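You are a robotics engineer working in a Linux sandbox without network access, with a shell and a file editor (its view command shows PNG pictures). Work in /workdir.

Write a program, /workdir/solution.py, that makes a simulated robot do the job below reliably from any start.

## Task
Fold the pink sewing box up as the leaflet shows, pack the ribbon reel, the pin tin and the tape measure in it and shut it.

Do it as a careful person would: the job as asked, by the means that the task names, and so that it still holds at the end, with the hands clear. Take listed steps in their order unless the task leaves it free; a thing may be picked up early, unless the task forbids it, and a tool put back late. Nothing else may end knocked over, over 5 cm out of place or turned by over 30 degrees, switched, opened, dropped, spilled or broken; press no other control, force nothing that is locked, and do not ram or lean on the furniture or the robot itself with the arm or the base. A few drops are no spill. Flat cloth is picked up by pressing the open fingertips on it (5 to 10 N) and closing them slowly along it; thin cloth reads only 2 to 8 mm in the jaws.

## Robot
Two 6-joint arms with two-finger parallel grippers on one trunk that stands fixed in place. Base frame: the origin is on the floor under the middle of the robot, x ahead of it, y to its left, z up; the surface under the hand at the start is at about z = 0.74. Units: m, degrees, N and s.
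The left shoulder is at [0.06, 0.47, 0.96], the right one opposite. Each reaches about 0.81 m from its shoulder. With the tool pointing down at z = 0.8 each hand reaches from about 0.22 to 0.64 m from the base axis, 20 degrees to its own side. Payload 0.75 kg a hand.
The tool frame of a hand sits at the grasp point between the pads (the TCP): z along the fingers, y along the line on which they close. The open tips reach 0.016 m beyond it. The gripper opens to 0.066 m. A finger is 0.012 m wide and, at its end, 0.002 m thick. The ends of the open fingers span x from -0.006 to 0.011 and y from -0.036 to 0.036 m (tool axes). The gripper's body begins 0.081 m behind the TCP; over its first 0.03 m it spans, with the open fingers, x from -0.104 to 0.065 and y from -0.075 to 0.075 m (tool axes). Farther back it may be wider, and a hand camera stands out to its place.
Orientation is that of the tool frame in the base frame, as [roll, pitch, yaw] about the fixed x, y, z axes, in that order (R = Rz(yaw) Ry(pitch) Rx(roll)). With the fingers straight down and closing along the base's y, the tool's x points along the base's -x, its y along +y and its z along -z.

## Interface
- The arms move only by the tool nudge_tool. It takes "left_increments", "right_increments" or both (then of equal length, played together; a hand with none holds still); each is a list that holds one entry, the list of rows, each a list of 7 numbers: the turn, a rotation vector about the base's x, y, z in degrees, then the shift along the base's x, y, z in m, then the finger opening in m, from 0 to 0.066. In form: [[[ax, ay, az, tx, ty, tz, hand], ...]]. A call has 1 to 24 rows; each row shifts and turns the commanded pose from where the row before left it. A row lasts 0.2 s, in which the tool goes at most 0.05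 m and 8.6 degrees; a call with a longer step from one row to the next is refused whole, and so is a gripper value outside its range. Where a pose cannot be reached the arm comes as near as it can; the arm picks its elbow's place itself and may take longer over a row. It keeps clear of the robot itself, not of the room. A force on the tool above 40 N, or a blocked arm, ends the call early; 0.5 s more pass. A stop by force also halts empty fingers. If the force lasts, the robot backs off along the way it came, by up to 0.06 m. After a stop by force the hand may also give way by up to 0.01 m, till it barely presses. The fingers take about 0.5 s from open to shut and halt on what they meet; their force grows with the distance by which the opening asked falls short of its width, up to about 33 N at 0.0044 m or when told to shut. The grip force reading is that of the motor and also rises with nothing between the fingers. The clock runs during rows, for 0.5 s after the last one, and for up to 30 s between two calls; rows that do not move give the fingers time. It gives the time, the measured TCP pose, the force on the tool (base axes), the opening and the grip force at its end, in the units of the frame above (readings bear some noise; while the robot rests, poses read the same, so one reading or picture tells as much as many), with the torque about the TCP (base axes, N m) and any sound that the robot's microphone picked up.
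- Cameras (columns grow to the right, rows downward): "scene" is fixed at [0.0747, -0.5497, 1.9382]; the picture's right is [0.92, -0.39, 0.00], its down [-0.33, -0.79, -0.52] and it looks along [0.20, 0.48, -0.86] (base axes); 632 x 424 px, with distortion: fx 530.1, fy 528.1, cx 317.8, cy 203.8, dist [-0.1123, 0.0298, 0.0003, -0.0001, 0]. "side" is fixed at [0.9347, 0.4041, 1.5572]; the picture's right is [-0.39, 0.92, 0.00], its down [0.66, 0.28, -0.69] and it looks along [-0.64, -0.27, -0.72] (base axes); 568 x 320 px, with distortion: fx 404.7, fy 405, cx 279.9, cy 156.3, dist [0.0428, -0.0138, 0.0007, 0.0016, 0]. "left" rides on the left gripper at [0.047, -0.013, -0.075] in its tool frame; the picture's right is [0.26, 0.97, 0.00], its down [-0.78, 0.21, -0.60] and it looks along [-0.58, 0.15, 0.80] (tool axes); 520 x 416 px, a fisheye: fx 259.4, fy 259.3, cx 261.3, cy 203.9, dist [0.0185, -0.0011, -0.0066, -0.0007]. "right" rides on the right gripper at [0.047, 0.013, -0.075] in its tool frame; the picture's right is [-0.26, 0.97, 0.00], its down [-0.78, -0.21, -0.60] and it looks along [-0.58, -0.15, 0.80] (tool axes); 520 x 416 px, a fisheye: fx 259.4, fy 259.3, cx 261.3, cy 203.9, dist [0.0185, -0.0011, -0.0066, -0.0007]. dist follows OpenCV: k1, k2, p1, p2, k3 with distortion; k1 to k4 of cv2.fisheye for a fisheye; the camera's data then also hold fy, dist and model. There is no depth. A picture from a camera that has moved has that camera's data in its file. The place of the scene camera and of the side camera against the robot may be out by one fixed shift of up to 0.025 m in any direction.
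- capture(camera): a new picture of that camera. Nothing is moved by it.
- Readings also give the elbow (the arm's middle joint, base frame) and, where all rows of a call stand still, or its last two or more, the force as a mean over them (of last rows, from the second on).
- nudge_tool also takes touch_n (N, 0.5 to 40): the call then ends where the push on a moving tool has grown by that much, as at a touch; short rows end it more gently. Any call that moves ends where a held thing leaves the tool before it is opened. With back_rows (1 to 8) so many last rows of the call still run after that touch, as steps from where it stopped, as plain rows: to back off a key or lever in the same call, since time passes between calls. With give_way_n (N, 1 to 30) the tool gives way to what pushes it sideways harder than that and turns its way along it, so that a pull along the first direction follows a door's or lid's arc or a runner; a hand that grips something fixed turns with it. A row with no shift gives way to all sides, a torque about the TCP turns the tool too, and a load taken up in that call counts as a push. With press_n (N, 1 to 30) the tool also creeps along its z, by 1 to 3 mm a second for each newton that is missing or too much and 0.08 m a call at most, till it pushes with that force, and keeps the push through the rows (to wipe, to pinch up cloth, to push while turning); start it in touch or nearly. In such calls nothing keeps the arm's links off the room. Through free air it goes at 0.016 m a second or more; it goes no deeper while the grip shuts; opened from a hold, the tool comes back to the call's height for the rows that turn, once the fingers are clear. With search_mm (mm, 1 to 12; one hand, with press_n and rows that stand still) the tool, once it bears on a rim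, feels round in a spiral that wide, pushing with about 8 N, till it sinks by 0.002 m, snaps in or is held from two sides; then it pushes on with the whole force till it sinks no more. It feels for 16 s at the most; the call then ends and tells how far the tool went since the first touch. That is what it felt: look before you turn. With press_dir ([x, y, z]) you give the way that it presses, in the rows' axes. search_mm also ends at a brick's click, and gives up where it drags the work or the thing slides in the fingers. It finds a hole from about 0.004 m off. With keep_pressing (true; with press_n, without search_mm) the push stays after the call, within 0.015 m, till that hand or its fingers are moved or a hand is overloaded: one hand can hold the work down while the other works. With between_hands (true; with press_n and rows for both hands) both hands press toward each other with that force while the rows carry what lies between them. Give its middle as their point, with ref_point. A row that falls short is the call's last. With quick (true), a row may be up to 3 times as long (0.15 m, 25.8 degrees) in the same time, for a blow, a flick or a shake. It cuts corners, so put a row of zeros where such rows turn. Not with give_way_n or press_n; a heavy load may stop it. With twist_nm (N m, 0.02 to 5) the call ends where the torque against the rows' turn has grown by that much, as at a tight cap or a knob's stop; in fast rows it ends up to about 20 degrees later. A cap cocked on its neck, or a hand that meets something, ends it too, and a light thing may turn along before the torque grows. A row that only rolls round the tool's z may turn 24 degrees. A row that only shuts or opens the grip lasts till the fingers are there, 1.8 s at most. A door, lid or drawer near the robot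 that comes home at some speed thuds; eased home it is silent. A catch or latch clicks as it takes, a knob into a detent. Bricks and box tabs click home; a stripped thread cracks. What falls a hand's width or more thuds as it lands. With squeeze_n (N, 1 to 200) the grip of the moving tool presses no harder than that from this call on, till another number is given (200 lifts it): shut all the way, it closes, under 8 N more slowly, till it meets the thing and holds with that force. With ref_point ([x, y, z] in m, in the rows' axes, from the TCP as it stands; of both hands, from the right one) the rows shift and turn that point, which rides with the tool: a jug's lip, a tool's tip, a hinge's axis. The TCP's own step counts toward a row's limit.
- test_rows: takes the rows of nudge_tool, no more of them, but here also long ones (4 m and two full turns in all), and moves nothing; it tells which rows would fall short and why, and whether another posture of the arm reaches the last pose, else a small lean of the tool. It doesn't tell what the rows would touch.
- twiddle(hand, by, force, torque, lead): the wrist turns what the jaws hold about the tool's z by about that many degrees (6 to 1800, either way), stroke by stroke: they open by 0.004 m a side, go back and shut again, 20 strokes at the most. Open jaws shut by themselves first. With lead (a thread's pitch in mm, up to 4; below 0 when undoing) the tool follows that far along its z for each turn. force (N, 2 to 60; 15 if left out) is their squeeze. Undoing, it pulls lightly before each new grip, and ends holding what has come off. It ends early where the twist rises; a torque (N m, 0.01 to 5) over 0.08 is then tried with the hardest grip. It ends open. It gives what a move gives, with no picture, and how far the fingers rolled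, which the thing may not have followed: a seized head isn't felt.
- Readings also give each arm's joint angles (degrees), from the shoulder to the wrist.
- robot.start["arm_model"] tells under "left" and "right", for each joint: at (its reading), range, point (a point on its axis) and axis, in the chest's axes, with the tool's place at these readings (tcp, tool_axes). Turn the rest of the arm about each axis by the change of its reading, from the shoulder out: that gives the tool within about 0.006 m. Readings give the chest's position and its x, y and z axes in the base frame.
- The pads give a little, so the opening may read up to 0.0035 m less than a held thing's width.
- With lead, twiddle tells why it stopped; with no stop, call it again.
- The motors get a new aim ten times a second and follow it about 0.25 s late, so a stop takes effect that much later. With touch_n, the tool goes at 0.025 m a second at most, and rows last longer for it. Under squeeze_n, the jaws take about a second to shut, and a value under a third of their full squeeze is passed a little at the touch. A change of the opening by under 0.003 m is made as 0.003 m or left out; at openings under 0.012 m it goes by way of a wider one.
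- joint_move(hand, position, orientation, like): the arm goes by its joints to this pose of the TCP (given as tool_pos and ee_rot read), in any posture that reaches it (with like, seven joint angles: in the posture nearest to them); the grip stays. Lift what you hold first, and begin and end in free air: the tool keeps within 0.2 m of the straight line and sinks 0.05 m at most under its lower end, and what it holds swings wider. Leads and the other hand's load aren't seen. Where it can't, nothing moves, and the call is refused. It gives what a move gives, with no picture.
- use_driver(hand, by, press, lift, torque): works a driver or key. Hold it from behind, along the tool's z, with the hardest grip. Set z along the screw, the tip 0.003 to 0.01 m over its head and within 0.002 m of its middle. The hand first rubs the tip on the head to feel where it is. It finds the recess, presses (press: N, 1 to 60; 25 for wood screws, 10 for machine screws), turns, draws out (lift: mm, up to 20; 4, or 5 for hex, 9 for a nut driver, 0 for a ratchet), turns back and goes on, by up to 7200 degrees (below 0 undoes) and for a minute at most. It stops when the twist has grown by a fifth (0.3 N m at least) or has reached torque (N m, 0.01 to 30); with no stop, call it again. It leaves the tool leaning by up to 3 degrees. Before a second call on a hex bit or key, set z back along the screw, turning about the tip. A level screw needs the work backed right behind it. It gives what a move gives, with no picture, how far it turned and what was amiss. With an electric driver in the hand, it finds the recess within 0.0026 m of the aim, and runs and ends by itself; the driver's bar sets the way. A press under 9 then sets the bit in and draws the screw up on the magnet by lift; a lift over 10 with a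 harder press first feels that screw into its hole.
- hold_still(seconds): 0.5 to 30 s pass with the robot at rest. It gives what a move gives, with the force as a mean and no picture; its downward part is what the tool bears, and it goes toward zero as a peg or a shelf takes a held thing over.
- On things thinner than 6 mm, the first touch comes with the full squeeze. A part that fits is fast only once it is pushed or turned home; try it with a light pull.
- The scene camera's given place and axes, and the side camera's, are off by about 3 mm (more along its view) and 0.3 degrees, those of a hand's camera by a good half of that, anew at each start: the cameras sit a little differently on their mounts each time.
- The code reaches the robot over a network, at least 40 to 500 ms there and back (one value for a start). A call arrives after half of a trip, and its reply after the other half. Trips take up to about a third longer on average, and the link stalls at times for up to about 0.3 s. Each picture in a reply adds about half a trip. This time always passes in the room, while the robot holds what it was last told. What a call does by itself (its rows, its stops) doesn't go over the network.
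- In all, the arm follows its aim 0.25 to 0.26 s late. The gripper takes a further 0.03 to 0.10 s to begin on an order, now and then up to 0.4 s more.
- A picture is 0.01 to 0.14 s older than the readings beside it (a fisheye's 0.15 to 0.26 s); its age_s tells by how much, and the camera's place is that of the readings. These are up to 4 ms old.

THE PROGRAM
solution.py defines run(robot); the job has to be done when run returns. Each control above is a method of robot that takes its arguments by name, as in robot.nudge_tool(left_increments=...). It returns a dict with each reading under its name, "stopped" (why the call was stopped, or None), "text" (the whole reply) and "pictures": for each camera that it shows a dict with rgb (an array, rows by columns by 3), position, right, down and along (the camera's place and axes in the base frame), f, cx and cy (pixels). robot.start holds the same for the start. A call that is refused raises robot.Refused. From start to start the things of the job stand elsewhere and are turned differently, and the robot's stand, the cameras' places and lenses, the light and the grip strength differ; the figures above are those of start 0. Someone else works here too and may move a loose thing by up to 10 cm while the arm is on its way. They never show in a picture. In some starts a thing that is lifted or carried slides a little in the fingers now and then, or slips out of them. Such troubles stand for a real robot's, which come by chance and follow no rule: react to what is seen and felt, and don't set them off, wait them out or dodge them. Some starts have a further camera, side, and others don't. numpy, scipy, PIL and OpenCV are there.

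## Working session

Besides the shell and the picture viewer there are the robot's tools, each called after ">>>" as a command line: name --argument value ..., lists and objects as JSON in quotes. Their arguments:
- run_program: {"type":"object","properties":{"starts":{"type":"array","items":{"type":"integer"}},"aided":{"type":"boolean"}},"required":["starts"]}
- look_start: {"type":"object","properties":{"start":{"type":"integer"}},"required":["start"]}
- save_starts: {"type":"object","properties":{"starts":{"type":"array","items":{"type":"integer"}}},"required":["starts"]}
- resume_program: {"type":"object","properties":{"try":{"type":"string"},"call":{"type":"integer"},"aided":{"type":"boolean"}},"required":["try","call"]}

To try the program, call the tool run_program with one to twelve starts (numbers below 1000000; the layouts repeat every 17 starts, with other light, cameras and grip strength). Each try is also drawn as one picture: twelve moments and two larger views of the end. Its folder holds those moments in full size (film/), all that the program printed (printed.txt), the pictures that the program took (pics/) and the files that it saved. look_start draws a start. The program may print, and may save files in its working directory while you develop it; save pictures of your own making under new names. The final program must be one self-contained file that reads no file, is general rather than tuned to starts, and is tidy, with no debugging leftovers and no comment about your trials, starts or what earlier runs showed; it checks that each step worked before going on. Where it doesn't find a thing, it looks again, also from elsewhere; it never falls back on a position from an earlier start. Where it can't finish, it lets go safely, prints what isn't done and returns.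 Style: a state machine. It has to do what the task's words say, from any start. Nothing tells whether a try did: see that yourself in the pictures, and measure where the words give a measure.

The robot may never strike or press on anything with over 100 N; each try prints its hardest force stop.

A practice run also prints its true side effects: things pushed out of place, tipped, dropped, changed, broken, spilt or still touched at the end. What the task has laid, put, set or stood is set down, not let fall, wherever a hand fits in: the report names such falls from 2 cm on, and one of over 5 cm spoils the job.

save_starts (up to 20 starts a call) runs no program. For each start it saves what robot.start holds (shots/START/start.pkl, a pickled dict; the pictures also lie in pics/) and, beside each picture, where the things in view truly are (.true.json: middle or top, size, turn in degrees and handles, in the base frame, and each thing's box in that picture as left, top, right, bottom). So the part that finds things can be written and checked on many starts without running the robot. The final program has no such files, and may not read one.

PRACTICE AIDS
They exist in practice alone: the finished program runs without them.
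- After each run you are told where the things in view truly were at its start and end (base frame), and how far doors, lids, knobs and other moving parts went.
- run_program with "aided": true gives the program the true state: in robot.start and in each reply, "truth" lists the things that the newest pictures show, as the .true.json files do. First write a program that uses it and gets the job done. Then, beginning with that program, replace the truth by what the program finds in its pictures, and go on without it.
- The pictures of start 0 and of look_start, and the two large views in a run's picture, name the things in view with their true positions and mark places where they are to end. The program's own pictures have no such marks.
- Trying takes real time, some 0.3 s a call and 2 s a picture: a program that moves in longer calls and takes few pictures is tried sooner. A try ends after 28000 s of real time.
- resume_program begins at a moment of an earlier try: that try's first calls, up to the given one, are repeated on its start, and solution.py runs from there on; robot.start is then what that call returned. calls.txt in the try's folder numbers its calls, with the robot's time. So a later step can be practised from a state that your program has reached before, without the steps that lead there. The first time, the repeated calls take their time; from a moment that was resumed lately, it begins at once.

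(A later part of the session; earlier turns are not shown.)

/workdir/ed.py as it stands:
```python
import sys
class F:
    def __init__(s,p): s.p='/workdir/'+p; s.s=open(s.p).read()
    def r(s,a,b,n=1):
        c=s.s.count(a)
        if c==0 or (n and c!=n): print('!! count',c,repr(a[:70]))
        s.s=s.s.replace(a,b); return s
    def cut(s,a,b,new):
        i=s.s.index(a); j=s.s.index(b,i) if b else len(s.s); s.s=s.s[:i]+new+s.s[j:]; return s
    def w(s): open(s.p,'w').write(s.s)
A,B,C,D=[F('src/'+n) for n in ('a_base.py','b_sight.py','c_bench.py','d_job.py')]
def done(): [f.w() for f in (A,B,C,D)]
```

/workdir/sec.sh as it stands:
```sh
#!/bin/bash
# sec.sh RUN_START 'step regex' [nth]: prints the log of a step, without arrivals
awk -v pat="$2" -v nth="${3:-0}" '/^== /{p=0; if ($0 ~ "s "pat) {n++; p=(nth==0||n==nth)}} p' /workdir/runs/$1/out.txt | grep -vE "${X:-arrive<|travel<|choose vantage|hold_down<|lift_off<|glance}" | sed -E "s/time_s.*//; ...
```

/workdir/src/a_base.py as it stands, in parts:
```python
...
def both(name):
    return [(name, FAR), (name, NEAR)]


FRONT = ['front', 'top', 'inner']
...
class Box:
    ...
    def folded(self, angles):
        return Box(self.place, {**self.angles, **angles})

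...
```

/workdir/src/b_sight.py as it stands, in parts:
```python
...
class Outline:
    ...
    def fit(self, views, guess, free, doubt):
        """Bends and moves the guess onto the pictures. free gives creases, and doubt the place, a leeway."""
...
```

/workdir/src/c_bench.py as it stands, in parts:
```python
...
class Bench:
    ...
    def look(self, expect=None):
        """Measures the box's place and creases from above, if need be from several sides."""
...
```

```bash
cd /workdir && cat src/c_bench.py
```

```text
# ---------------------------------------------------------------- what all steps share

WORLD = Box((0, 0, 0))
CLEAR = TABLE + 0.1
SIDE_HEIGHT = 49.5
FREE_AHEAD = 0.215  # from the middle of the blank, as it is found, toward the leaflet


class Bench:
    """The robot, what it knows of the things on the table, and its basic moves."""

    def __init__(self, robot):
        self.rig = Rig(robot)
        self.arms, self.cameras = self.rig.arms, Cameras(self.rig)
        self.box, self.places, self.homes, self.packed = None, {}, {}, []
        self.touch = dict.fromkeys(HANDS, 3.0)  # the height (mm) that a hand reads when it is on the table
        self.busy = set()

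    def move(self, hand, *ways, **options):
        self.rig.move({hand: list(ways)}, **options)

    def go(self, hand, *ways, **options):
        self.rig.go({hand: list(ways)}, **options)

    def tips(self, hand, y=0, x=0):
        place, tool = self.arms[hand].pose()
        return self.box.local(place + tool @ [x, y, 0] * MM)

    def room(self, hand, other_hand=None, skip=(), folds=()):
        """The room left by the other hand's poses, by all things but those to skip, and by the folds to come."""
        if other_hand is None:
            other_hand = [self.arms[name].waypoint() for name in self.busy - {hand}]
        things = np.vstack([self.box.folded(fold).cloud(skip) for fold in ({}, *folds)] + [
            footprint(name, place, TABLE + (TRAY_RIM if name == 'tray' else TRAY_FLOOR + NOTION_HEIGHT))
            for name, place in self.places.items() if name not in skip])
        return Room(self.arms[hand], things[things[:, 2] > TABLE + 0.008], other_hand, self.homes['box'][0] + FREE_AHEAD)

    def route(self, hand, way, lowest=CLEAR):
        return self.room(hand, [self.arms[OTHER[hand]].waypoint()]).route(way, lowest)

    def arrive(self, hand, way, lowest=CLEAR):
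        self.go(hand, *self.route(hand, way, lowest), step=0.04, turn=8)

    def travel(self, goals):
        """Takes the hands that are not yet there to their goals, with no great precision."""
        def away(way, here):
            return length(way['p'] - here['p']) + abs(way['gap'] - here['gap']) + length(way['R'] - here['R']) / 10

        ways = {hand: self.route(hand, way, CLEAR + 0.03)[:2] for hand, way in goals.items()
                if away(way, self.arms[hand].waypoint()) > 0.02}
        if ways:
            self.rig.move(ways, step=0.045, turn=8, still=1)

    def parking(self, hand):
        side = MIRROR[hand]
        place = [0.38, self.box.place[1] + 0.3, TABLE + 0.27] if hand == 'left' else [0.38, -0.27, TABLE + 0.22]
        return dict(p=np.array(place), R=WORLD.leaning(8, -110 * side), gap=OPEN)

    def park(self, *hands):
        self.travel({hand: self.parking(hand) for hand in hands})

    def vantage(self, hand, target, azimuth=180, distance=0.36):
        """A pose from which the hand's camera, on the side of that azimuth, sees the target past the fingers."""
        side = MIRROR[hand]

        def pose(tilt, lean, reach):
            tool = self.box.leaning(tilt, lean, azimuth - lean)
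            camera = target - reach * tool @ [-0.265, -0.066 * side, 0.96]
            return dict(p=camera - tool @ [0.047, 0.013 * side, -0.091], R=tool, gap=OPEN)

        lean = bearing(*(SHOULDER[hand] - target)[:2]) - self.box.place[2]
        options = [(0.2 * tilt + 100 * less, tilt, lean, distance - less)
                   for tilt in range(0, 41, 5) for less in (0, 0.03, 0.06)]
        return pose(*self.room(hand).choose(options, lambda *option: [pose(*option)]))

    def views(self, hands=HANDS):
        fixed = [name for name, pose in self.cameras.fixed.items() if pose]
        return [self.cameras.view(name) for name in (*hands, *fixed)]

    def measure(self, views, expect):
        """The best fit of the box. Creases that were just worked, or that fit badly, are tried at other angles too."""
        def fit(box, doubt, loose=()):
            free = {name: 4 for name, angle in box.angles.items() if abs(angle) > 4}
            return self.cameras.outline.fit(views, box, {**free, **dict.fromkeys((*expect, *loose), 12)}, doubt)

        guess = self.box.folded(expect)
        best = fit(guess, (0.008, 0.008, 3))
        if best.share < 0.7:
            best = max(best, fit(find_box(views, guess, 0.12, 30)[1], (0.008, 0.008, 3)), key=lambda found: found.merit)
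        for name in PANELS:
            others = [expect[name] - 15, expect[name] + 15] if name in expect else []
            others += range(-20, 111, 26) if name in best.doubtful else []
            for other in others:
                trial = fit(best.box.folded({name: other}), (0.003, 0.003, 1), [name])
                if trial.merit > best.merit + 4 and trial.box.cloud()[:, 2].min() > TABLE - 0.004:
                    best = trial
        return best

    def look(self, expect=None):
        """Measures the box's place and creases from above, if need be from several sides."""
        expect = expect or {}
        guess = self.box.folded(expect)
        lid_up = 20 < guess.angles['back'] + guess.angles['lid'] < 90
        target = guess.on('lid', 0, 215) if lid_up else guess.at(0, 0, 20)
        for azimuth in (100, 150, 180) if lid_up else (180, 140, 100):
            goals = {hand: self.parking(hand) for hand in ('right',) if hand not in self.busy}
            self.travel(goals)
            self.travel({'left': self.vantage('left', target, azimuth)})
            fit = self.measure(self.views(), expect)
            if fit.share > 0.55 and fit.found > 80:
                self.box = fit.box
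                return
        raise Fault('the box was not made out')

    def glance(self, hand):
        """Follows a small move of the box, with the hands where they are."""
        fit = self.cameras.outline.fit(self.views([hand]), self.box, {}, (0.005, 0.005, 2))
        if fit.share < 0.45 or length(fit.box.origin - self.box.origin) > 0.015:
            raise Fault('the box has moved')
        self.box = fit.box

    def hold_down(self, hand, spots, gap, other_hand, newtons, folds=()):
        """Presses the box on the table at one of the spots, out of the way of the other hand and of the folds."""
        def pose(u, v, tilt, azimuth):
            return tip_at(self.box.at(u, v, CARD), self.box.leaning(tilt, azimuth), 0, 6 * (tilt > 0), gap=gap)

        options = [(rank + (tilt - 16) ** 2 / 120 + 0.04 * abs(turn), *spot, tilt, self.box.toward(hand) + turn)
                   for rank, spot in enumerate(spots) for tilt in range(0, 55, 6) for turn in range(-60, 61, 15)]
        arm, room = self.arms[hand], self.room(hand, other_hand, folds=folds)
        way = pose(*room.choose(options, lambda *option: [pose(*option)]))
        self.arrive(hand, shifted(way, 0.014 * UP))
        self.busy.add(hand)
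        self.move(hand, dict(way, step=0.005), dict(force=-3 * UP), still=1)
        arm.aim = arm.solve(np.array([*way['p'][:2], arm.pose()[0][2] - MM]), way['R'])
        self.move(hand, dict(force=-newtons * UP, rows=2), still=1)
        self.glance(hand)

    def tow(self, hand, path):
        """Presses the fingertips on what lies under them and drags it along."""
        way = path[-1]['p'] - path[0]['p']
        force = 5 * way / max(length(way), 0.005) - 10 * UP
        self.move(hand, dict(path[0], step=0.005), still=1)
        if self.arms[hand].error()[2] > 0.011:
            raise Fault('something is in the way of the fingers')
        self.move(hand, dict(force=-10 * UP, rows=3), *[dict(way, force=force, step=0.01) for way in path[1:]],
                  dict(force=-5 * UP), turn=2, still=1)
        self.lift_off(hand)

    def ease(self, hand):
        """Takes the push off a hand where it is."""
        self.arms[hand].aim = self.arms[hand].q
        self.move(hand, dict(force=SLACK, rows=2), still=1)

    def lift_off(self, hand):
        here = self.arms[hand].waypoint()
        self.move(hand, dict(force=SLACK, rows=2), shifted(here, 0.02 * UP, step=0.008), raised(here, CLEAR))
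        self.busy.discard(hand)

    def grip_card(self, hand):
        self.move(hand, dict(gap=0, rows=3), still=2)
        if self.rig.opening(hand) < 0.001:
            raise Fault(f'the {hand} hand missed the card')

    def on_front_wall(self, tilt, u, v, z, out=0, **more):
        """Waypoint of the right hand astride the front wall, its wrist leaning out from the box."""
        tool = about(self.box.axes[:, 0], out) @ self.box.leaning(tilt, 180)
        return tip_at(self.box.at(u, v, z + self.touch['right']), tool, 0, 6, **more)

    def steady(self):
        """The right hand takes hold of the finished front wall."""
        if 'right' in self.busy:
            return
        self.park('left')
        options = [(0.1 * abs(tilt - 15) + 0.05 * abs(u), tilt, u, -93.5) for tilt in range(0, 51, 5) for u in (0, -25)]
        spot = self.room('right', skip=FRONT + both('front ear')).choose(
            options, lambda *spot: [self.on_front_wall(*spot, 20, gap=0.03)])
        self.arrive('right', self.on_front_wall(*spot, 65, gap=0.04))
        self.go('right', self.on_front_wall(*spot, 20), step=0.012)
        self.busy.add('right')
        self.grip_card('right')
        self.move('right', dict(force=-8 * UP, rows=2))

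    def let_go(self, hand):
        """Opens the hand, draws it back along its fingers and takes it up."""
        self.ease(hand)
        here = dict(self.arms[hand].waypoint(), gap=max(self.arms[hand].gap, self.rig.opening(hand) + 0.02))
        back = shifted(here, -0.035 * here['R'][:, 2], step=0.012)
        self.move(hand, dict(here, rows=3), back, raised(back, CLEAR), still=1, squeeze_n=200)
        self.arms[hand].learn_bias()
        self.busy.discard(hand)


class Edge:
    """One fingertip of an open hand at an edge of the card. s is mm outward from the edge, z is mm up."""

    def __init__(self, bench, hand, spots, azimuth, out, track, skip=()):
        """Picks a spot and an attitude, leaning out by about out, in which the hand can follow the track."""
        self.bench, self.hand, self.azimuth = bench, hand, azimuth
        self.bias = np.zeros(2)

        def poses(*stance):
            self.stance = stance
            return [self.at(s, z) for s, z in track]

        options = [(rank + 0.4 * abs(lean - out) + 0.5 * max(12 - lean, 0) + 0.06 * abs(tilt - 20), spot, lean, tilt, side)
                   for rank, spot in enumerate(spots) for lean in out + np.array([8, 0, -4, -8, -12])
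                   for tilt in range(0, 53, 4) for side in (90, -90)]
        self.poses = poses(*bench.room(hand, skip=skip).choose(options, poses))

    @property
    def outward(self):
        return self.bench.box.axes @ heading(self.azimuth)

    def fingertip(self):
        _, out, tilt, side = self.stance
        tool = about(np.cross(UP, self.outward), out) @ self.bench.box.leaning(tilt, self.azimuth + side)
        return tool, OPEN / 2 / MM * np.sign(tool[:, 1] @ self.outward), 6 * (tilt > 0)

    def at(self, s, z, **more):
        point = self.bench.box.at(*self.stance[0], z + self.bias[1]) + (s + self.bias[0]) * MM * self.outward
        return tip_at(point, *self.fingertip(), gap=OPEN, **more)

    def now(self):
        u, v, z = self.bench.tips(self.hand, *self.fingertip()[1:]) - [*self.stance[0], 0]
        return np.array([heading(self.azimuth)[:2] @ [u, v], z]) - self.bias

    def push(self, angle, inward, onward):
        return -inward * self.outward + onward * (cos(angle) * UP - sin(angle) * self.outward)

    def arc(self, width, angle, radius, inward, onward=0, **more):
        """The fingertip at that radius on the back of a panel of that width which stands at the angle."""
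        s, z = radius * cos(angle) + CARD / 2 * sin(angle) - width, radius * sin(angle) + CARD / 2 * (1 - cos(angle))
        return self.at(s, z, force=self.push(angle, inward, onward), **more)

    def ramp(self, width, angle, depth, inward, **more):
        """The panel's edge lying on the finger's face, that far from its tip."""
        out = self.stance[1]
        s, z = width * (cos(angle) - 1) - depth * sin(out), CARD / 2 + width * sin(angle) - depth * cos(out)
        return self.at(s, z, force=self.push(angle, inward, 1.5), **more)

    def move(self, *ways, brace=None):
        """With brace, the hand that holds the box leans against the push with so many newtons."""
        ways, other = {self.hand: list(ways)}, OTHER[self.hand]
        if brace is not None:
            ways[other] = [dict(force=brace * self.outward + self.bench.arms[other].force[2] * UP, rows=3)]
        self.bench.rig.move(ways, still=1)

    def land(self):
        """Sets the fingertip on the table beside the edge and notes the height that it reads there."""
        self.bench.arrive(self.hand, self.at(10, 14))
        self.bench.move(self.hand, self.at(10, -3, step=0.004), still=2)
        if not -3 < self.now()[1] < 11:
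            raise Fault('the fingertip did not find the table')
        self.bias[1] = self.bench.touch[self.hand] = self.now()[1]

    def bear_on(self, newtons):
        """Pushes on the cut edge, hard enough to lift it by friction."""
        self.move(self.at(10, 0, force=-2 * UP), self.at(0, 0, step=0.003),
                  self.at(0, 0, force=-newtons * self.outward - UP, rows=3), brace=0.6 * newtons)
        self.bias[0] += self.now()[0]
```

```bash
cd /workdir && X='zzzz' W=260 ./sec.sh 049_start49 'wrap' | head -50; grep -n 'STOP' runs/049_start49/out.txt | cut -c1-400; sed -n '340,353p' runs/049_start49/calls.txt | cut -c1-400
```

```text
== call 331 571s wrap 
   choose wrap:1436 right [51 15 0] 14 things 
   choose hold_down<wrap:1437 left [0 70 18 130] 4 hand 
  332 576s arrive<hold_down<wrap:1437 |L [4 66 18] e[0 0 -1] F[1 -3 4] w30.3 ||
  333 577s arrive<hold_down<wrap:1437 |L [3 66 20] e[0 0 1] F[-1 1 -7] w30.3 ||
  334 578s arrive<hold_down<wrap:1437 |L [4 66 18] e[0 0 -1] F[-5 8 3] w30.3 ||
  335 580s hold_down<wrap:1437 |L [4 65 7] e[0 -1 2] F[-1 4 16] w30.3 ||
  336 581s hold_down<wrap:1437 |L [4 65 7] e[1 -1 1] F[4 -8 18] w30.3 ||
  glance v131 [ 0.7 -0.3 -0.1] vs truth [ 0.  -2.7 -0.6]
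  340 586s arrive<wrap:1439 |L [4 66 7] e[0 -1 1] F[5 -7 16] w30.3 |R [1 -169 49] e[1 0 -1] F[-9 -3 5] w45.6 ||
  341 587s arrive<wrap:1439 |L [4 66 7] e[0 -1 1] F[5 -7 17] w30.3 |R [0 -168 51] e[-1 1 1] F[-1 0 -6] w45.6 ||
  342 588s arrive<wrap:1439 |L [4 66 7] e[0 -1 1] F[5 -7 18] w30.3 |R [1 -170 50] e[1 -1 -1] F[10 2 -8] w45.6 ||
  343 591s wrap:1441 |L [4 66 7] e[0 -1 1] F[4 -7 18] w30.3 |R [7 -122 44] e[2 -4 0] F[-2 -3 -5] w45.6 || fr:70 to:62 f+:86
  344 593s wrap:1441 |L [4 66 7] e[1 0 1] F[4 -7 19] w30.3 |R [2 -84 62] e[-4 0 -3] F[-3 -5 -7] w56.7 || fr:88 to:53 f+:92 f-:92
  345 598s wrap:1441 |L [3 66 7] e[0 0 1] F[4 -6 16] w30.3 |R [0 -83 30] e[-5 0 -5] F[-4 -4 6] w32.4 || to:97 in:38 s+:90 f+:90 s-:90 f-:90
   !! STOP 346 
  347 602s wrap:1441 |L [4 66 8] e[1 -1 2] F[-6 13 26] w29.7 |R [1 -83 10] e[-4 0 -2] F[-8 -7 -8] w31.2 || in:56
  347 602s wrap:1441 |L [4 66 8] e[1 -1 2] F[-6 13 26] w29.7 |R [1 -83 10] e[-4 0 -2] F[-8 -7 -8] w31.2 ||
  348 604s clench<wrap:1444 |L [4 66 8] e[1 0 1] F[-2 10 24] w29.7 |R [4 -89 8] e[-2 1 -2] F[-1 -1 -10] w17.7 || box+[2 1 1] to:77 in:92
  349 606s clench<wrap:1444 |L [4 66 8] e[1 0 1] F[-3 10 24] w29.7 |R [5 -93 7] e[0 -2 -4] F[13 11 -9] w9.9 || fr:90 to:70 in:110
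  350 608s clench<wrap:1444 |L [4 66 8] e[1 0 1] F[-3 10 26] w29.7 |R [8 -83 16] e[2 0 3] F[-12 -12 2] w30.6 ||
  351 610s clench<wrap:1444 |L [5 66 8] e[2 0 1] F[-2 10 25] w29.7 |R [7 -84 13] e[1 -1 1] F[4 3 3] w30.6 ||
   !! STOP 352 
  352 611s clench<wrap:1444 |L [4 66 8] e[1 0 1] F[-2 4 3] w30.0 |R [9 -93 12] e[0 0 0] F[-6 -6 0] w8.4 ||
   !! FAULT wrap stopped in row 4 (left hand)
== call 362 625s wrap 
   choose wrap:1436 right [51 15 0] 12 things 
   choose hold_down<wrap:1437 left [0 70 18 130] 4 hand 
  363 631s arrive<hold_down<wrap:1437 |L [4 65 20] e[0 -1 1] F[2 -3 4] w30.0 ||
  364 632s arrive<hold_down<wrap:1437 |L [4 66 18] e[0 0 -1] F[2 -3 4] w30.0 ||
  365 634s hold_down<wrap:1437 |L [5 65 7] e[1 -1 3] F[-6 10 10] w30.0 || box+[2 -2 0]
  366 635s hold_down<wrap:1437 |L [5 65 7] e[1 -1 1] F[-3 5 14] w30.0 ||
  glance v138 [ 1.3 -1.7 -0.1] vs truth [ 0.1 -4.4 -0.3]
  370 640s arrive<wrap:1439 |L [4 67 7] e[1 -1 1] F[-3 6 16] w30.0 |R [1 -169 51] e[0 0 1] F[-8 -2 5] w43.2 ||
  371 643s wrap:1441 |L [4 67 7] e[1 -1 1] F[-4 6 16] w30.0 |R [6 -119 43] e[0 -1 -1] F[-1 -2 -6] w43.2 ||
  372 645s wrap:1441 |L [4 67 7] e[1 -1 1] F[-4 7 18] w30.0 |R [3 -83 60] e[-3 1 -4] F[0 -4 -8] w56.1 || fr:87 f+:89 f-:89
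  373 651s wrap:1441 |L [4 67 7] e[1 -1 1] F[-4 5 17] w30.0 |R [0 -85 26] e[-6 -2 -9] F[-4 -4 5] w32.4 || to:67 in:80
  374 652s wrap:1441 |L [4 67 7] e[1 -1 1] F[-3 5 16] w30.0 |R [-1 -85 5] e[-7 -2 -7] F[-4 -3 7] w29.4 || to:73 in:85
  375 655s clench<wrap:1444 |L [6 68 7] e[3 1 1] F[-3 7 21] w30.0 |R [4 -91 5] e[-1 -1 0] F[-3 -1 8] w8.4 || box+[3 2 1] fr:90 in:108
  376 656s press_tabs<wrap:1445 |L [6 68 7] e[3 1 1] F[-2 7 20] w30.0 |R [7 -92 27] e[1 -1 0] F[0 -1 -6] w19.8 || to:70
  377 658s grip_card<press_tabs<wrap:1445 |L [6 68 7] e[3 1 1] F[-3 5 17] w30.0 |R [7 -92 27] e[1 -1 0] F[14 10 1] w8.4 ||
   !! SOUND 378 heard: click, click
  378 662s press_tabs<wrap:1445 |L [5 68 7] e[3 0 1] F[-3 4 17] w30.0 |R [3 -91 7] e[-2 0 -1] F[5 5 17] w9.0 || to:81 in:99
  379 663s ease<press_tabs<wrap:1445 |L [5 68 7] e[3 0 1] F[-1 6 16] w30.0 |R [3 -91 6] e[0 0 0] F[-3 -1 9] w8.7 ||
  380 664s press_tabs<wrap:1445 |L [5 68 7] e[3 0 1] F[-3 6 20] w30.0 |R [3 -91 5] e[0 0 -2] F[0 0 4] w24.9 ||
  381 666s press_tabs<wrap:1445 |L [5 68 7] e[3 0 1] F[-3 6 19] w30.0 |R [6 -90 20] e[0 1 -1] F[2 1 -7] w24.9 ||
  382 667s press_tabs<wrap:1445 |L [5 68 7] e[3 0 1] F[-3 5 20] w30.0 |R [6 -91 21] e[0 0 0] F[9 7 -6] w24.9 ||
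  383 668s grip_card<press_tabs<wrap:1445 |L [5 68 7] e[3 0 1] F[-1 5 18] w30.0 |R [6 -92 21] e[0 -1 0] F[-5 -5 2] w8.4 ||
  384 670s press_tabs<wrap:1445 |L [5 68 7] e[3 0 1] F[-3 4 18] w30.0 |R [6 -92 21] e[0 -1 0] F[16 14 -1] w8.4 ||
  385 672s lift_off<wrap:1446 |L [4 68 100] e[1 0 0] F[-1 1 -6] w30.0 |R [5 -92 21] e[-1 -1 0] F[12 10 1] w8.4 ||
313:   !! STOP 346 time_s: 600.2 | left_tool_pos: [0.384, 0.1238, 0.7591] | left_ee_rot: [-179.1, 17.1, 148.6] | left_wrist_force: [-0.8, 1.6, 4.4] | left_mean force: [6.06, -5.78, 17.81] | left_moment: [-0.13, 0.01, 0.01] | left_opening: 0.0303 | left_grip_force: 0.1 | left_joint angles: [48.7
320:   !! STOP 352 time_s: 610.9 | left_tool_pos: [0.385, 0.1244, 0.7596] | left_ee_rot: [-179.9, 17.0, 149.3] | left_wrist_force: [-3.2, 3.4, 2.6] | left_moment: [-0.24, -0.08, -0.06] | left_opening: 0.03 | left_grip_force: 0.1 | left_joint angles: [48.9, 34.4, 0.0, 103.8, -11.8, 26.2, 28.1]
340 585.8 s nudge_tool
341 586.9 s nudge_tool
342 588.0 s nudge_tool
343 590.8 s nudge_tool
344 593.1 s nudge_tool
345 598.0 s nudge_tool
346 600.2 s nudge_tool
347 601.8 s nudge_tool
348 604.0 s nudge_tool
349 606.1 s nudge_tool
350 608.2 s nudge_tool
351 609.5 s nudge_tool
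352 610.9 s nudge_tool
353 612.2 s nudge_tool
```

```bash
cd /workdir && sed -n 1,330p src/a_base.py
```

```text
"""Folds the flat pink sewing box, packs the three notions into it and shuts it.

Places on the box are given in its own frame, in mm: the origin lies on the table under the middle of
the base, u points away from the robot, v toward the lid and z up. All else is in the base frame, in m.
The place of a hand is that of its fingertips. Angles are in degrees, joint angles in radians.
"""
import re
from collections import Counter

import cv2
import numpy as np
from scipy.optimize import least_squares
from scipy.spatial import cKDTree
from scipy.spatial.transform import Rotation

TABLE = 0.74
HANDS = ('left', 'right')
OTHER = {'left': 'right', 'right': 'left'}
UP = np.array([0.0, 0.0, 1.0])
SLACK = np.zeros(3)
MM = 0.001


class Fault(Exception):
    """A step cannot go on."""


# ---------------------------------------------------------------- geometry

def sin(angle):
    return np.sin(np.radians(angle))


def cos(angle):
    return np.cos(np.radians(angle))


def bearing(x, y):
    return np.degrees(np.arctan2(y, x))


def heading(angle):
    return np.array([cos(angle), sin(angle), 0.0])


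def length(vector):
    return float(np.linalg.norm(vector))


def rotation(vector):
    return cv2.Rodrigues(np.asarray(vector, float))[0]


def rotation_vector(matrix):
    return Rotation.from_matrix(matrix).as_rotvec()


def about(axis, angle):
    return rotation(np.radians(angle) * np.asarray(axis, float))


# ---------------------------------------------------------------- the arms

MIRROR = {'left': -1.0, 'right': 1.0}
SHOULDER = {hand: np.array([0.06, -0.47 * MIRROR[hand], 0.96]) for hand in HANDS}
LINK, ELBOW_OFFSET, WRIST_TO_TCP, TCP_TO_TIPS = 0.3, 0.0596, 0.1998, 0.016
STIFFNESS = np.array([94.0, 265.0, 227.0, 60.0, 60.0, 40.0])
OPEN = 0.066


def chain(hand, q):
    """The TCP's place and attitude, the joints' axes, and a point on each axis."""
    side, shoulder = MIRROR[hand], SHOULDER[hand]
    turret = rotation([0, 0, side * q[0]])
    upper = turret @ rotation([0, q[1], 0])
    fore = upper @ rotation([0, q[2], 0])
    rolled = fore @ rotation([0, 0, side * q[3]])
    tool = rolled @ rotation([0, q[4], 0]) @ rotation([0, 0, side * q[5]])
    elbow = shoulder + upper @ [ELBOW_OFFSET, 0, LINK]
    wrist = elbow + LINK * fore[:, 2]
    axes = np.array([side * UP, turret[:, 1], turret[:, 1], side * fore[:, 2], rolled[:, 1], side * tool[:, 2]])
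    return wrist + WRIST_TO_TCP * tool[:, 2], tool, axes, np.array([shoulder, shoulder, elbow, wrist, wrist, wrist])


def joints_for(hand, tcp, tool):
    """Joint angles for a pose of the TCP; None where it is out of reach."""
    wrist = tcp - WRIST_TO_TCP * tool[:, 2] - SHOULDER[hand]
    upper, crook = np.hypot(ELBOW_OFFSET, LINK), np.arctan2(ELBOW_OFFSET, LINK)
    stretch = (wrist @ wrist - upper ** 2 - LINK ** 2) / (2 * upper * LINK)
    if stretch > 1:
        return None
    bend = np.arccos(max(stretch, -1))
    swing = np.arctan2(wrist[1], wrist[0])
    lift = np.arctan2(length(wrist[:2]), wrist[2]) - np.arctan2(LINK * np.sin(bend), upper + LINK * np.cos(bend))
    rest = (rotation([0, 0, swing]) @ rotation([0, lift + bend, 0])).T @ tool
    side = MIRROR[hand]
    return np.array([side * swing, lift - crook, bend + crook, side * np.arctan2(rest[1, 2], rest[0, 2]),
                     np.arccos(np.clip(rest[2, 2], -1, 1)), side * np.arctan2(rest[2, 1], -rest[2, 0])])


def read_joints(reply, hand):
    """Joint angles of a reply, refined by its tool pose, which is given in finer steps."""
    coarse = np.radians(np.delete(reply[hand + '_joint angles'], 2))
    tool = Rotation.from_euler('xyz', reply[hand + '_ee_rot'], degrees=True).as_matrix()
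    fine = joints_for(hand, np.array(reply[hand + '_tool_pos']), tool)
    return coarse if fine is None or np.abs(fine - coarse).max() > 0.01 else fine


def lead(hand, q, sense, force=SLACK):
    """How far the command must lie beyond q to make up for friction and sag and to push with force."""
    tcp, tool, axes, points = chain(hand, q)
    shoulder, elbow, wrist = points[1:4]
    masses = (((shoulder + elbow) / 2, 0.8, 1), ((elbow + wrist) / 2, 1.2, 2), (wrist + 0.08 * tool[:, 2], 1.0, 5))
    load = sum(-9.81 * kg * np.cross(axes, at - points)[:, 2] * (np.arange(6) <= last) for at, kg, last in masses)
    play = np.radians([0.12, 0.45 + 0.078 * abs(load[1]), 0.42, 0.16, 0.24, 0.18])
    sag = np.radians([0, -0.148, -0.08, -0.3, -0.25, 0]) * load
    return play * sense + sag + np.cross(axes, tcp - points) @ force / STIFFNESS


class Arm:
    """What one arm was told and where it is.

    A waypoint is a dict that may hold p and R (place and attitude), gap, force (the push to exert),
    step (the most to go in a row), rows (the fewest to take), joints (go straight in joint space)
    and afresh (work against friction from where the arm is, not from where it was sent).
    """

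    def __init__(self, hand, reply):
        self.hand = hand
        self.offset = np.zeros(6)
        self.sense = np.zeros(6)
        self.bias = (np.zeros(3), np.eye(3))
        self.force = SLACK
        self.q = read_joints(reply, hand)
        self.aim = self.q
        self.command = chain(hand, self.q)[:2]
        self.gap = float(np.clip(reply[hand + '_opening'], 0, OPEN))

    def pose(self, q=None):
        tcp, tool = chain(self.hand, (self.q if q is None else q) + self.offset)[:2]
        return tcp + TCP_TO_TIPS * tool[:, 2], tool

    def goal(self):
        return self.pose(self.aim)

    def error(self):
        return self.pose()[0] - self.goal()[0]

    def waypoint(self):
        place, tool = self.goal()
        return dict(p=place, R=tool, gap=self.gap)

    def solve(self, place, tool):
        q = joints_for(self.hand, place - TCP_TO_TIPS * tool[:, 2], tool)
        if q is None:
            raise Fault(f'a pose is out of reach of the {self.hand} arm')
        return q - self.offset

    def learn_bias(self):
        """In free air, whatever lies between the command and the arm's place is a bias of the command."""
        tcp, tool = chain(self.hand, self.q + lead(self.hand, self.q, self.sense))[:2]
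        self.bias = (self.command[0] - tcp, tool.T @ self.command[1])

    def plan(self, ways, step, turn):
        """Rows for nudge_tool, each with the state of the arm after it and the number of its waypoint."""
        (place, tool), force, gap = self.goal(), self.force, self.gap
        aim, sense, command = self.aim, self.sense, self.command
        resting = self.q if not force.any() or ways[0].get('afresh') else self.aim
        plan = []
        for index, way in enumerate(ways):
            place2, tool2 = way.get('p', place), way.get('R', tool)
            force2, gap2 = way.get('force', force), min(way.get('gap', gap), OPEN)
            if place2[2] < min(TABLE - 0.008 + abs(tool2[2, 1]) * gap2 / 2 + abs(tool2[2, 0]) * 0.006, place[2] - MM):
                raise Fault('a pose lies below the table top')
            spin, begin, end = rotation_vector(tool2 @ tool.T), aim, self.solve(place2, tool2)
            angle = np.degrees(max(length(spin), 0.6 * np.abs(end - begin).max()))
            need = max(length(place2 - place) / way.get('step', step), angle / turn)
            count = max(way.get('rows', 1), int(np.ceil(need - 1e-6)))
            for part in np.arange(1, count + 1) / count:
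                if way.get('joints'):
                    aim = begin + part * (end - begin)
                else:
                    aim = self.solve(place + part * (place2 - place), rotation(part * spin) @ tool)
                moving = np.abs(aim - resting) > np.radians(0.04)
                sense, resting = np.where(moving, np.sign(aim - resting), sense), np.where(moving, aim, resting)
                tcp, axes = chain(self.hand, aim + lead(self.hand, aim, sense, force + part * (force2 - force)))[:2]
                before, command = command, (tcp + self.bias[0], axes @ self.bias[1])
                change = np.r_[np.degrees(rotation_vector(command[1] @ before[1].T)), command[0] - before[0]]
                pieces = int(max(length(change[:3]) / 8.5, length(change[3:]) / 0.049)) + 1
                row = (change / pieces).tolist() + [float(np.clip(gap + part * (gap2 - gap), 0, OPEN))]
                plan += [(row, (aim, sense, force + part * (force2 - force), command), index)] * pieces
            place, tool, force, gap = place2, tool2, force2, gap2
        return plan


class Rig:
    """Moves both arms through waypoints."""

    def __init__(self, robot):
        self.robot, self.reply = robot, robot.start
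        self.arms = {hand: Arm(hand, robot.start) for hand in HANDS}
        self.clicks = 0

    def opening(self, hand):
        return self.reply[hand + '_opening']

    def wait(self, seconds):
        self.note(self.robot.hold_still(seconds=seconds))

    def note(self, reply):
        self.reply = reply
        self.clicks += reply['text'].count('click')
        for hand, arm in self.arms.items():
            arm.q = read_joints(reply, hand)

    def move(self, ways, step=0.025, turn=6, still=0, laden=False, **options):
        """Plays the waypoints of one or both hands, then so many rows that stand still."""
        plans = {hand: self.arms[hand].plan(ways[hand], step, turn) for hand in ways}
        count = max(len(plan) for plan in plans.values()) + still
        for plan in plans.values():
            plan += [([0.0] * 6 + plan[-1][0][6:], *plan[-1][1:])] * (count - len(plan))
        for first in range(0, count, 24):
            parts = {hand: plan[first:first + 24] for hand, plan in plans.items()}
            rows = {hand + '_increments': [[entry[0] for entry in part]] for hand, part in parts.items()}
            try:
                self.note(self.robot.nudge_tool(**rows, **options))
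            except self.robot.Refused as refusal:
                raise Fault(f'a move was refused: {refusal}') from refusal
            for hand, part in parts.items():
                arm = self.arms[hand]
                arm.gap, (arm.aim, arm.sense, arm.force, arm.command) = part[-1][0][6], part[-1][1]
            stopped = self.reply['stopped']
            if not stopped:
                continue
            for hand, arm in self.arms.items():
                arm.command = chain(hand, arm.q)[:2]
                if hand in plans:
                    arm.aim, arm.gap = arm.q, float(np.clip(self.opening(hand), 0, OPEN))
            # Card that springs off the fingers is reported as a lost load; the move then simply goes on.
            row = re.search(r'stopped in row (\d+)', self.reply['text'])
            if laden or 'left the tool' not in self.reply['text'] or not row:
                raise Fault(stopped)
            row = min(first + int(row[1]), count) - 1
            rest = {hand: ways[hand][plans[hand][row][2]:] if hand in ways else [{}] for hand in HANDS}
            self.move(rest, step, turn, still, **options)
            return

    def go(self, ways, **options):
        """A move through free air that ends by taking out what error is left."""
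        self.move(ways, still=1, **options)
        for _ in range(2):
            errors = {hand: length(self.arms[hand].error()) for hand in ways}
            if max(errors.values()) > 0.025:
                raise Fault('an arm did not get where it was sent')
            for hand in ways:
                self.arms[hand].learn_bias()
            if max(errors.values()) <= 0.0012:
                return
            self.move({hand: [{}] for hand in ways if errors[hand] > 0.0012}, still=1, **options)


# ---------------------------------------------------------------- the box

def mirrored(half):
    return half + [(-u, v) for u, v in half[::-1]]


# name: parent, a point on its crease, the way it leaves the crease, its outline on the flat blank
PANELS = {
    'base': (None, (0, 0), (0, 0), mirrored([(91.5, -96.5), (91.5, 96.5)])),
    'front': ('base', (0, -96.5), (0, -1), mirrored([(93, -145.7), (93, -96.5)])),
    'top': ('front', (0, -145.7), (0, -1), mirrored([(89.5, -152.4), (89.5, -145.7)])),
    'inner': ('top', (0, -152.4), (0, -1), mirrored([(86.8, -200.5), (89.3, -152.4)])),
    'back': ('base', (0, 96.5), (0, 1), mirrored([(93, 96.5), (93, 146.2)])),
    'lid': ('back', (0, 146.2), (0, 1), mirrored([(86, 146.2), (86, 329)])),
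    'flap': ('lid', (0, 329), (0, 1), mirrored([(81, 329), (70, 370.5)])),
}
PAIRS = {
    'side': ('base', (91.5, 0), (1, 0), [(91.5, -93.2), (141, -93.2), (141, 93.2), (91.5, 93.2)]),
    'front ear': ('side', (0, -93.2), (0, -1),
                  [(95, -152.6), (129.5, -152.6), (139.4, -133), (139.4, -93.2), (95, -93.2)]),
    'back ear': ('side', (0, 93.2), (0, 1), [(94, 93.2), (139, 93.2), (139, 130), (129, 150), (94, 150)]),
    'wing': ('lid', (86, 0), (1, 0),
             [(86, 150), (90, 151), (104, 160), (113, 170), (121, 183), (126.5, 197), (126.5, 307), (86, 323.5)]),
}
FAR, NEAR = 1, -1
PANELS.update({
    (name, k): ((parent, k) if parent in PAIRS else parent, (k * at[0], at[1]), (k * way[0], way[1]),
                [(k * u, v) for u, v in outline[::k]])
    for k in (FAR, NEAR) for name, (parent, at, way, outline) in PAIRS.items()})
CARD = 3.0


def both(name):
    return [(name, FAR), (name, NEAR)]


FRONT = ['front', 'top', 'inner']
LID = ['back', 'lid', 'flap'] + both('wing')


def lineage(name):
    """The creases that move a panel."""
    return [] if name == 'base' else [name] + lineage(PANELS[name][0])


def filled(outline, spacing=7):
    corners = np.array(outline, np.float32)
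    ticks = [np.linspace(a, b, int((b - a) / spacing) + 2) for a, b in zip(corners.min(0), corners.max(0))]
    return np.array([(u, v, CARD / 2) for u in ticks[0] for v in ticks[1]
                     if cv2.pointPolygonTest(corners, (float(u), float(v)), True) > -1])


SURFACE = {name: filled(panel[3]) for name, panel in PANELS.items()}


class Box:
    """Where the box lies (x, y, yaw) and how far each crease is folded."""

    def __init__(self, place, angles=None):
        self.place = np.array(place, float)
        self.angles = {**dict.fromkeys(PANELS, 0.0), **(angles or {})}
        self.origin, self.axes = np.array([*self.place[:2], TABLE]), about(UP, self.place[2])

    def folded(self, angles):
        return Box(self.place, {**self.angles, **angles})

    def moved(self, place):
        return Box(place, self.angles)
```

```bash
cd /workdir && grep LOOK runs/049_start49/out.txt | tail -8 | cut -c1-330; echo; W=220 ./sec.sh 049_start35 'pack pin tin|recover' | head -50; echo; W=220 X=zzz ./sec.sh 049_start50 'back $' | head -30
```

```text
  LOOK 17 v134 share 0.85 found 940 cpu 1.4 (397 43 12.8) d(1 -5 -0.2) fr:55/52 to:79/54 in:29/63 s+:90/88 f+:89/86 b+:89/91 s-:88/88 f-:93/86 b-:88/90 w-:4?1
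  LOOK 18 v141 share 0.83 found 636 cpu 0.2 (401 44 13.6) d(1 -3 -0.4) fr:92/90 to:91/81 in:92/100 s+:90/89 f+:90/90 b+:91/91 s-:90/89 f-:91/90 b-:88/90 w-:4?1
  LOOK 19 v145 share 0.78 found 661 cpu 1.1 (405 38 12.5) d(-0 -4 -0.5) fr:91/90 to:89/81 in:92/99 ba:37/38 li:9/8 s+:91/89 f+:90?90 b+:91/91 s-:89/89 f-:89?90 b-:88/90 w-:4?1
  LOOK 20 v149 share 0.80 found 784 cpu 0.9 (405 39 12.6) d(1 -3 -0.4) fr:93/90 to:89/81 in:92/99 ba:35/37 li:10/8 fl:-8/-14 s+:91/89 f+:90?90 b+:92/91 w+:83?86 s-:89/89 f-:88?90 b-:88/90 w-:4?1
  LOOK 21 v153 share 0.82 found 880 cpu 2.8 (405 39 12.6) d(1 -4 -0.4) fr:91/90 to:91/81 in:89/99 ba:34/37 li:10?7 fl:-16/-14 s+:90/89 f+:91?90 b+:92/91 w+:84?86 s-:88/89 f-:88?90 b-:88/90 w-:86/86
  LOOK 22 v157 share 0.79 found 875 cpu 3.0 (404 40 12.0) d(0 -3 0.0) fr:90/90 to:90/81 in:-24/99 ba:33/34 li:10?8 fl:69/69 s+:90/89 f+:93?90 b+:92/91 w+:84?86 s-:88/89 f-:83?90 b-:88/90 w-:85/86
  LOOK 23 v170 share 0.78 found 1234 cpu 1.8 (405 40 12.0) d(1 -3 -0.0) fr:96/90 to:91/81 in:34/98 ba:31/34 li:12/8 fl:67/69 s+:91?89 f+:98?90 b+:88/91 w+:85/86 s-:89?89 f-:83?90 b-:87/90 w-:85/86
  LOOK 24 v174 share 0.79 found 773 cpu 2.2 (402 34 10.9) d(-2 -4 -0.1) fr:91/89 to:87/84 in:33/95 ba:91/90 li:90/92 fl:90/89 s+:94/89 f+:98?90 b+:90/91 w+:85/88 s-:96/89 f-:86?90 b-:70/90 w-:86/88

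== call 448 879s pack pin tin 
  find pin tin v150 [ 549. -223.  120.] truth (array([ 548., -223.,  753.]), 121.0, 0)
   choose plan_carry<pack:1611 right [120 12 -34 -25 185] 13 things 
  find pin tin v151 [ 548. -226.  123.] truth (array([ 548., -223.,  753.]), 121.0, 0)
   choose plan_carry<pack:1618 right [123 12 -34 -25 185] 13 things 
  455 892s pack:1619 |R [87 -291 41] e[4 3 5] F[4 2 4] w64.8 ||
  456 894s pack:1619 |R [83 -294 37] e[0 0 1] F[18 6 -4] w64.8 ||
  457 895s pack:1619 |R [84 -294 35] e[1 0 -1] F[-4 -1 3] w64.8 ||
  458 897s pack:1620 |R [80 -296 7] e[-3 -2 -4] F[-10 -3 3] w64.8 ||
  459 898s pack:1623 |R [80 -295 8] e[-3 -1 -2] F[-16 -6 2] w43.1 ||
  460 900s pack:1632 |R [82 -294 45] e[-1 0 0] F[-3 -1 -7] w44.0 ||
   !! STOP 461 
  461 901s pack:1639 |R [82 -293 47] e[0 0 0] F[1 1 -1] w0.0 ||
   !! FAULT pack pin tin stopped in row 1 (right hand): the held thing left the tool; the commanded pose is now the measured one [1639, 851, 1904, 242]
== call 461 901s recover 
  462 903s ease<let_go<recover:1749 |L [45 295 263] e[4 0 -4] F[8 -4 3] w66.0 ||
  463 905s let_go<recover:1749 |L [43 300 298] e[3 0 -4] F[1 0 -6] w66.0 ||
  464 907s ease<let_go<recover:1749 |R [87 -290 52] e[5 3 5] F[-18 -6 2] w0.0 ||
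  465 909s let_go<recover:1749 |R [85 -286 106] e[5 1 6] F[-2 -2 -8] w20.1 ||
  LOOK 21 v152 share 0.81  (404 49 12.7) d(1 2 0.7) fr:91/90 to:83/81 in:98/98 ba:36/35 li:8/8 fl:70/69 s+:92?90 f+:96?90 b+:91/90 w+:87/87 s-:88?89 f-:80?90 b-:93/94 w-:86/87
== call 471 916s pack pin tin 
  find pin tin v156 [ 548. -222.  123.] truth (array([ 548., -222.,  753.]), 122.0, 0)
   choose plan_carry<pack:1611 right [123 12 -34 -25 185] 8 things 
  find pin tin v157 [ 548. -226.  123.] truth (array([ 548., -222.,  753.]), 122.0, 0)
   choose plan_carry<pack:1618 right [123 12 -34 -25 185] 8 things 
  477 932s pack:1619 |R [80 -299 34] e[0 1 -2] F[5 1 4] w66.0 ||
  478 933s pack:1619 |R [78 -302 39] e[-2 -2 3] F[18 6 -4] w66.0 ||
  479 934s pack:1619 |R [80 -300 31] e[1 0 -4] F[-16 -4 3] w66.0 ||
  480 936s pack:1620 |R [81 -300 7] e[1 0 -4] F[2 1 3] w66.0 ||
  481 938s pack:1623 |R [79 -300 7] e[-1 0 -4] F[6 2 0] w43.1 ||
  482 939s pack:1632 |R [82 -299 43] e[2 1 -3] F[0 0 -7] w43.1 ||
  483 943s pack:1639 |R [-31 -26 72] e[3 -1 -4] F[-13 -14 0] w43.1 ||
  484 945s pack:1641 |R [-33 -24 19] e[1 1 -3] F[1 2 3] w43.1 ||
  485 946s pack:1641 |R [-34 -22 25] e[0 3 3] F[9 12 -5] w43.1 ||
  486 948s pack:1641 |R [-34 -28 18] e[0 -3 -3] F[-1 -2 2] w43.1 ||
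  487 950s pack:1642 |R [-34 -27 6] e[0 -2 -1] F[-10 -11 7] w43.1 ||
  488 951s pack:1644 |R [-33 -26 6] e[1 -1 -1] F[-7 -7 3] w54.2 || box+[-1 2 -1]
  find pin tin v158 [377.5  16.4  21. ] truth (array([375.,  15., 752.]), -163.0, 0)

== call 463 744s back 
   choose __init__<back:1489 left [[0 370] 36 20 90] 38 elbow 
  464 748s back:1493 |R [-4 -97 22] e[-1 0 0] F[14 10 -2] w8.7 || box+[2 -1 -2] tilt5 ba:-2
  465 752s arrive<back:1494 |L [5 356 44] e[-1 -3 1] F[0 0 5] w66.0 |R [-4 -97 22] e[-1 0 0] F[13 11 -2] w8.7 || tilt5
  466 753s arrive<back:1494 |L [6 358 43] e[1 -1 0] F[-6 -2 5] w66.0 |R [-4 -97 22] e[-1 0 0] F[13 9 -2] w8.7 || tilt5
  467 754s back:1495 |L [7 323 42] e[1 4 -1] F[-6 5 6] w66.0 |R [-2 -101 21] e[1 -4 0] F[13 8 0] w8.7 || box+[4 -3 0] tilt5
  468 757s back:1496 |L [6 296 144] e[0 0 0] F[1 2 -7] w66.0 |R [-3 -99 21] e[1 -4 -1] F[-11 -12 11] w8.7 || li:14
  470 766s back:1498 |L [5 -16 269] e[-1 0 -1] F[-6 13 -4] w66.0 |R [-3 -98 21] e[1 -4 -1] F[-10 -10 10] w8.5 || box+[0 2 -1] ba:90 li:23
  471 770s back:1499 |L [6 278 300] e[0 3 -1] F[0 -2 -7] w66.0 |R [-3 -98 21] e[1 -4 -1] F[-9 -9 12] w8.5 || ba:38 li:8
   choose vantage<look<back:1501 left [0 131 0] 55 wrist 
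  472 774s travel<look<back:1501 |L [-19 230 338] e[0 2 0] F[-6 8 -8] w66.0 |R [-3 -98 21] e[1 -4 -1] F[-9 -9 10] w8.5 ||
  LOOK 22 v167 share 0.78  (424 62 11.1) d(-6 1 0.1) fr:88/90 to:90/81 in:92/100 ba:39/38 li:7/8 s+:92/90 f+:88?90 b+:88/87 s-:89/89 f-:91?90 b-:93/92 w-:7?1
```

```bash
cd /workdir && cat > _e.py <<'EOF'
from ed import *
C.r("""        self.busy = set()

    def move(""", """        self.busy, self.latched = set(), []

    def move(""")
C.r("""            others += range(-20, 111, 26) if name in best.doubtful else []
""", """            others += range(-20, 111, 26) if name in best.doubtful and name not in self.latched else []
""")
C.r("""        guess = self.box.folded(expect)
        best = fit(""", """        guess = self.box.folded({**dict.fromkeys(self.latched, 90), **expect})
        best = fit(""")
D.r("""        self.box = self.box.folded(dict.fromkeys(FRONT + both('side') + both('front ear'), 90))
        self.look()
""", """        self.latched = FRONT + both('side') + both('front ear')
        self.look()
""")
done()
EOF
python3 _e.py; grep -n "('wrap',)" src/d_job.py; sed -n 330,480p src/a_base.py
```

```text
74:        if step in ('ears', 'square', 'kink', 'front', 'knee') and ('wrap',) not in self.done:
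676:    if ('wrap',) not in job.done:
693:        return ('wrap',)
722:    if ('wrap',) in job.done:
732:    under_stand = state == ('wrap',) and job.box.cloud()[:, 0].min() < STAND_EDGE + 0.008

    def at(self, u, v, z):
        return self.origin + self.axes @ [u, v, z] * MM

    def local(self, point):
        return (point - self.origin) @ self.axes / MM

    def frame(self, name):
        """Origin and axes that take the flat blank's coordinates to where this panel is."""
        parent, at, way, _ = PANELS[name]
        if parent is None:
            return self.origin, self.axes
        origin, axes = self.frame(parent)
        fold, pivot = about([way[1], -way[0], 0], self.angles[name]), np.array([*at, CARD / 2]) * MM
        return origin + axes @ (pivot - fold @ pivot), axes @ fold

    def on(self, name, u, v, z=CARD / 2):
        origin, axes = self.frame(name)
        return origin + axes @ [u, v, z] * MM

    def cloud(self, skip=()):
        frames = {name: self.frame(name) for name in PANELS if name not in skip}
        return np.vstack([origin + SURFACE[name] @ axes.T * MM for name, (origin, axes) in frames.items()])

    def toward(self, hand):
        """Azimuth of that hand's shoulder."""
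        return bearing(*self.local(SHOULDER[hand])[:2])

    def leaning(self, tilt, azimuth, roll=0):
        """Attitude of a hand whose wrist leans toward the azimuth; with no roll its camera is on that side."""
        return self.axes @ about(UP, azimuth) @ about([0, 1, 0], tilt) @ about(UP, roll) @ np.diag([1.0, -1, -1])

    def pinch(self, name, u, v, azimuth, flip, back=0, **more):
        """Waypoint with the fingers on both faces of a panel, pointing along the azimuth on the blank."""
        ahead, closing = heading(azimuth), flip * UP
        tool = self.frame(name)[1] @ np.column_stack([np.cross(closing, ahead), closing, ahead])
        return dict(p=self.on(name, u, v) - back * MM * tool[:, 2], R=tool, **more)


# ---------------------------------------------------------------- room for the hands

def cage(*spans):
    """Points along the edges of a block."""
    grid = np.stack(np.meshgrid(*[np.linspace(a, b, max(2, int((b - a) / 14) + 1)) for a, b in spans]), -1)
    grid = grid.reshape(-1, 3)
    return grid[sum(np.isin(grid[:, axis], span) for axis, span in enumerate(spans)) > 1]


# The gripper in mm: along the tool's x, along its y, and back from the fingertips.
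BODY = np.vstack([cage((-35, 30), (-76, 76), (88, 125)), cage((-112, -35), (-24, 24), (112, 160)),
                  cage((30, 65), (-25, 25), (85, 125)), cage((-32, 32), (-32, 32), (125, 250))])
FINGER = np.array([(x * (6 + 21 * min(z / 57, 1)), y * (2 + 24 * min(z / 57, 1)), z)
                   for z in range(0, 90, 12) for x in (-1, 0, 1) for y in (0, 1)])
STAND_EDGE, STAND_TOP = 0.175, 0.833


def hand_cloud(way):
    finger = FINGER + [0, way['gap'] / 2 / MM, 0]
    return way['p'] + np.vstack([BODY, finger, finger * [1, -1, 1]]) * [MM, MM, -MM] @ way['R'].T


def tip_at(point, tool, y=0, x=0, **more):
    """Waypoint that puts the spot (x, y), in mm across the fingertips, on the point."""
    return dict(p=point - tool @ [x, y, 0] * MM, R=tool, **more)


def shifted(way, shift, **more):
    return dict(way, p=way['p'] + shift, **more)


def raised(way, height, **more):
    return shifted(way, max(0, height - way['p'][2]) * UP, **more)


class Room:
    """Tells by how much (in mm, or as if) a pose of one hand keeps off things and off its arm's limits."""

    def __init__(self, arm, things, other_hand, leaflet):
        self.arm, self.leaflet = arm, leaflet
        self.things = cKDTree(np.reshape(things, (-1, 3)))
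        self.other = cKDTree(np.reshape([hand_cloud(way) for way in other_hand], (-1, 3)))

    def ahead(self, cloud):
        return (self.leaflet + sin(15) * (cloud[:, 2] - TABLE) - cloud[:, 0]) / MM

    def shyness(self, way):
        """A cost for coming near the leaflet, which may stand askew."""
        cloud = hand_cloud(way)
        return 3 - (self.ahead(cloud) - 300 * np.clip(0.06 - cloud[:, 1], 0, 0.17)).min() / 20

    def margins(self, way):
        hand, place, tool = self.arm.hand, way['p'], way['R']
        q = joints_for(hand, place - TCP_TO_TIPS * tool[:, 2], tool)
        if q is None:
            return {'reach': -99}
        shoulder, elbow, wrist = chain(hand, q)[3][1:4]
        q, cloud = np.degrees(q - self.arm.offset), hand_cloud(way)

        def distance(tree, points):
            return tree.query(points, distance_upper_bound=0.07)[0].min() / MM

        reach = 572 - length(wrist - shoulder) / MM
        return {'reach': max(reach, reach / 4), 'shoulder': 4 * (65 - q[1]), 'elbow': 3 * (167 - q[2]),
                'straight': 2 * (q[4] - 12), 'wrist': 2 * (122 - q[4]), 'roll': 170 - max(abs(q[3]), abs(q[5])),
                'table': (cloud[:len(BODY), 2].min() - TABLE) / MM - 4, 'leaflet': self.ahead(cloud).min(),
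                'stand': np.maximum(cloud[:, 0] - STAND_EDGE, cloud[:, 2] - STAND_TOP).min() / MM,
                'hand': distance(self.other, cloud) - 14, 'things': distance(self.things, cloud) - 4,
                'forearm': distance(self.things, np.linspace(elbow, wrist, 10)) - 45}

    def choose(self, options, poses, enough=10):
        """Of options (cost, *arguments), the arguments whose poses leave the most room for their cost."""
        best, room, chosen, known = -np.inf, -np.inf, None, {}
        for cost, *arguments in sorted(options, key=lambda option: option[0]):
            if enough - cost <= best:
                break
            least, shyness = enough, 0
            for way in poses(*arguments):
                key = (way['p'].tobytes(), way['R'].tobytes(), way['gap'])
                if key not in known:
                    known[key] = min(self.margins(way).values()), self.shyness(way)
                least, shyness = min(least, known[key][0]), max(shyness, known[key][1])
                if least - shyness - cost <= best or least < -4:
                    break
            else:
                best, room, chosen = least - shyness - cost, least, arguments
        if room < -4:
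            raise Fault(f'the {self.arm.hand} hand has no room')
        return chosen

    def lifted(self, way, height):
        """The waypoint raised to the height, or as far as the arm reaches."""
        while height > way['p'][2] and self.margins(raised(way, height))['reach'] < -5:
            height -= 0.01
        return raised(way, height)

    def route(self, way, lowest):
        """Up, across at the least height that is clear, and down to the waypoint."""
        arm, here, routes = self.arm, self.arm.waypoint(), []
        gap = max(way['gap'], arm.gap)
        for height in np.arange(lowest, 1.09, 0.04):
            ends = [dict(self.lifted(here, height), force=SLACK), dict(self.lifted(way, height), joints=True)]
            least = min(15, *[self.margins(end).get(key, -99) + 5 for end in ends for key in ('roll', 'elbow', 'wrist')])
            for q in np.linspace(*[arm.solve(end['p'], end['R']) for end in ends], 9)[1:-1]:
                margins = self.margins(dict(zip('pR', arm.pose(q)), gap=gap))
                least = min(least, *[margins[key] for key in ('table', 'leaflet', 'stand', 'hand', 'things', 'forearm')])
            routes.append((least, ends + [way]))
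            if least >= 15:
                break
        return max(routes, key=lambda route: route[0])[1]
```

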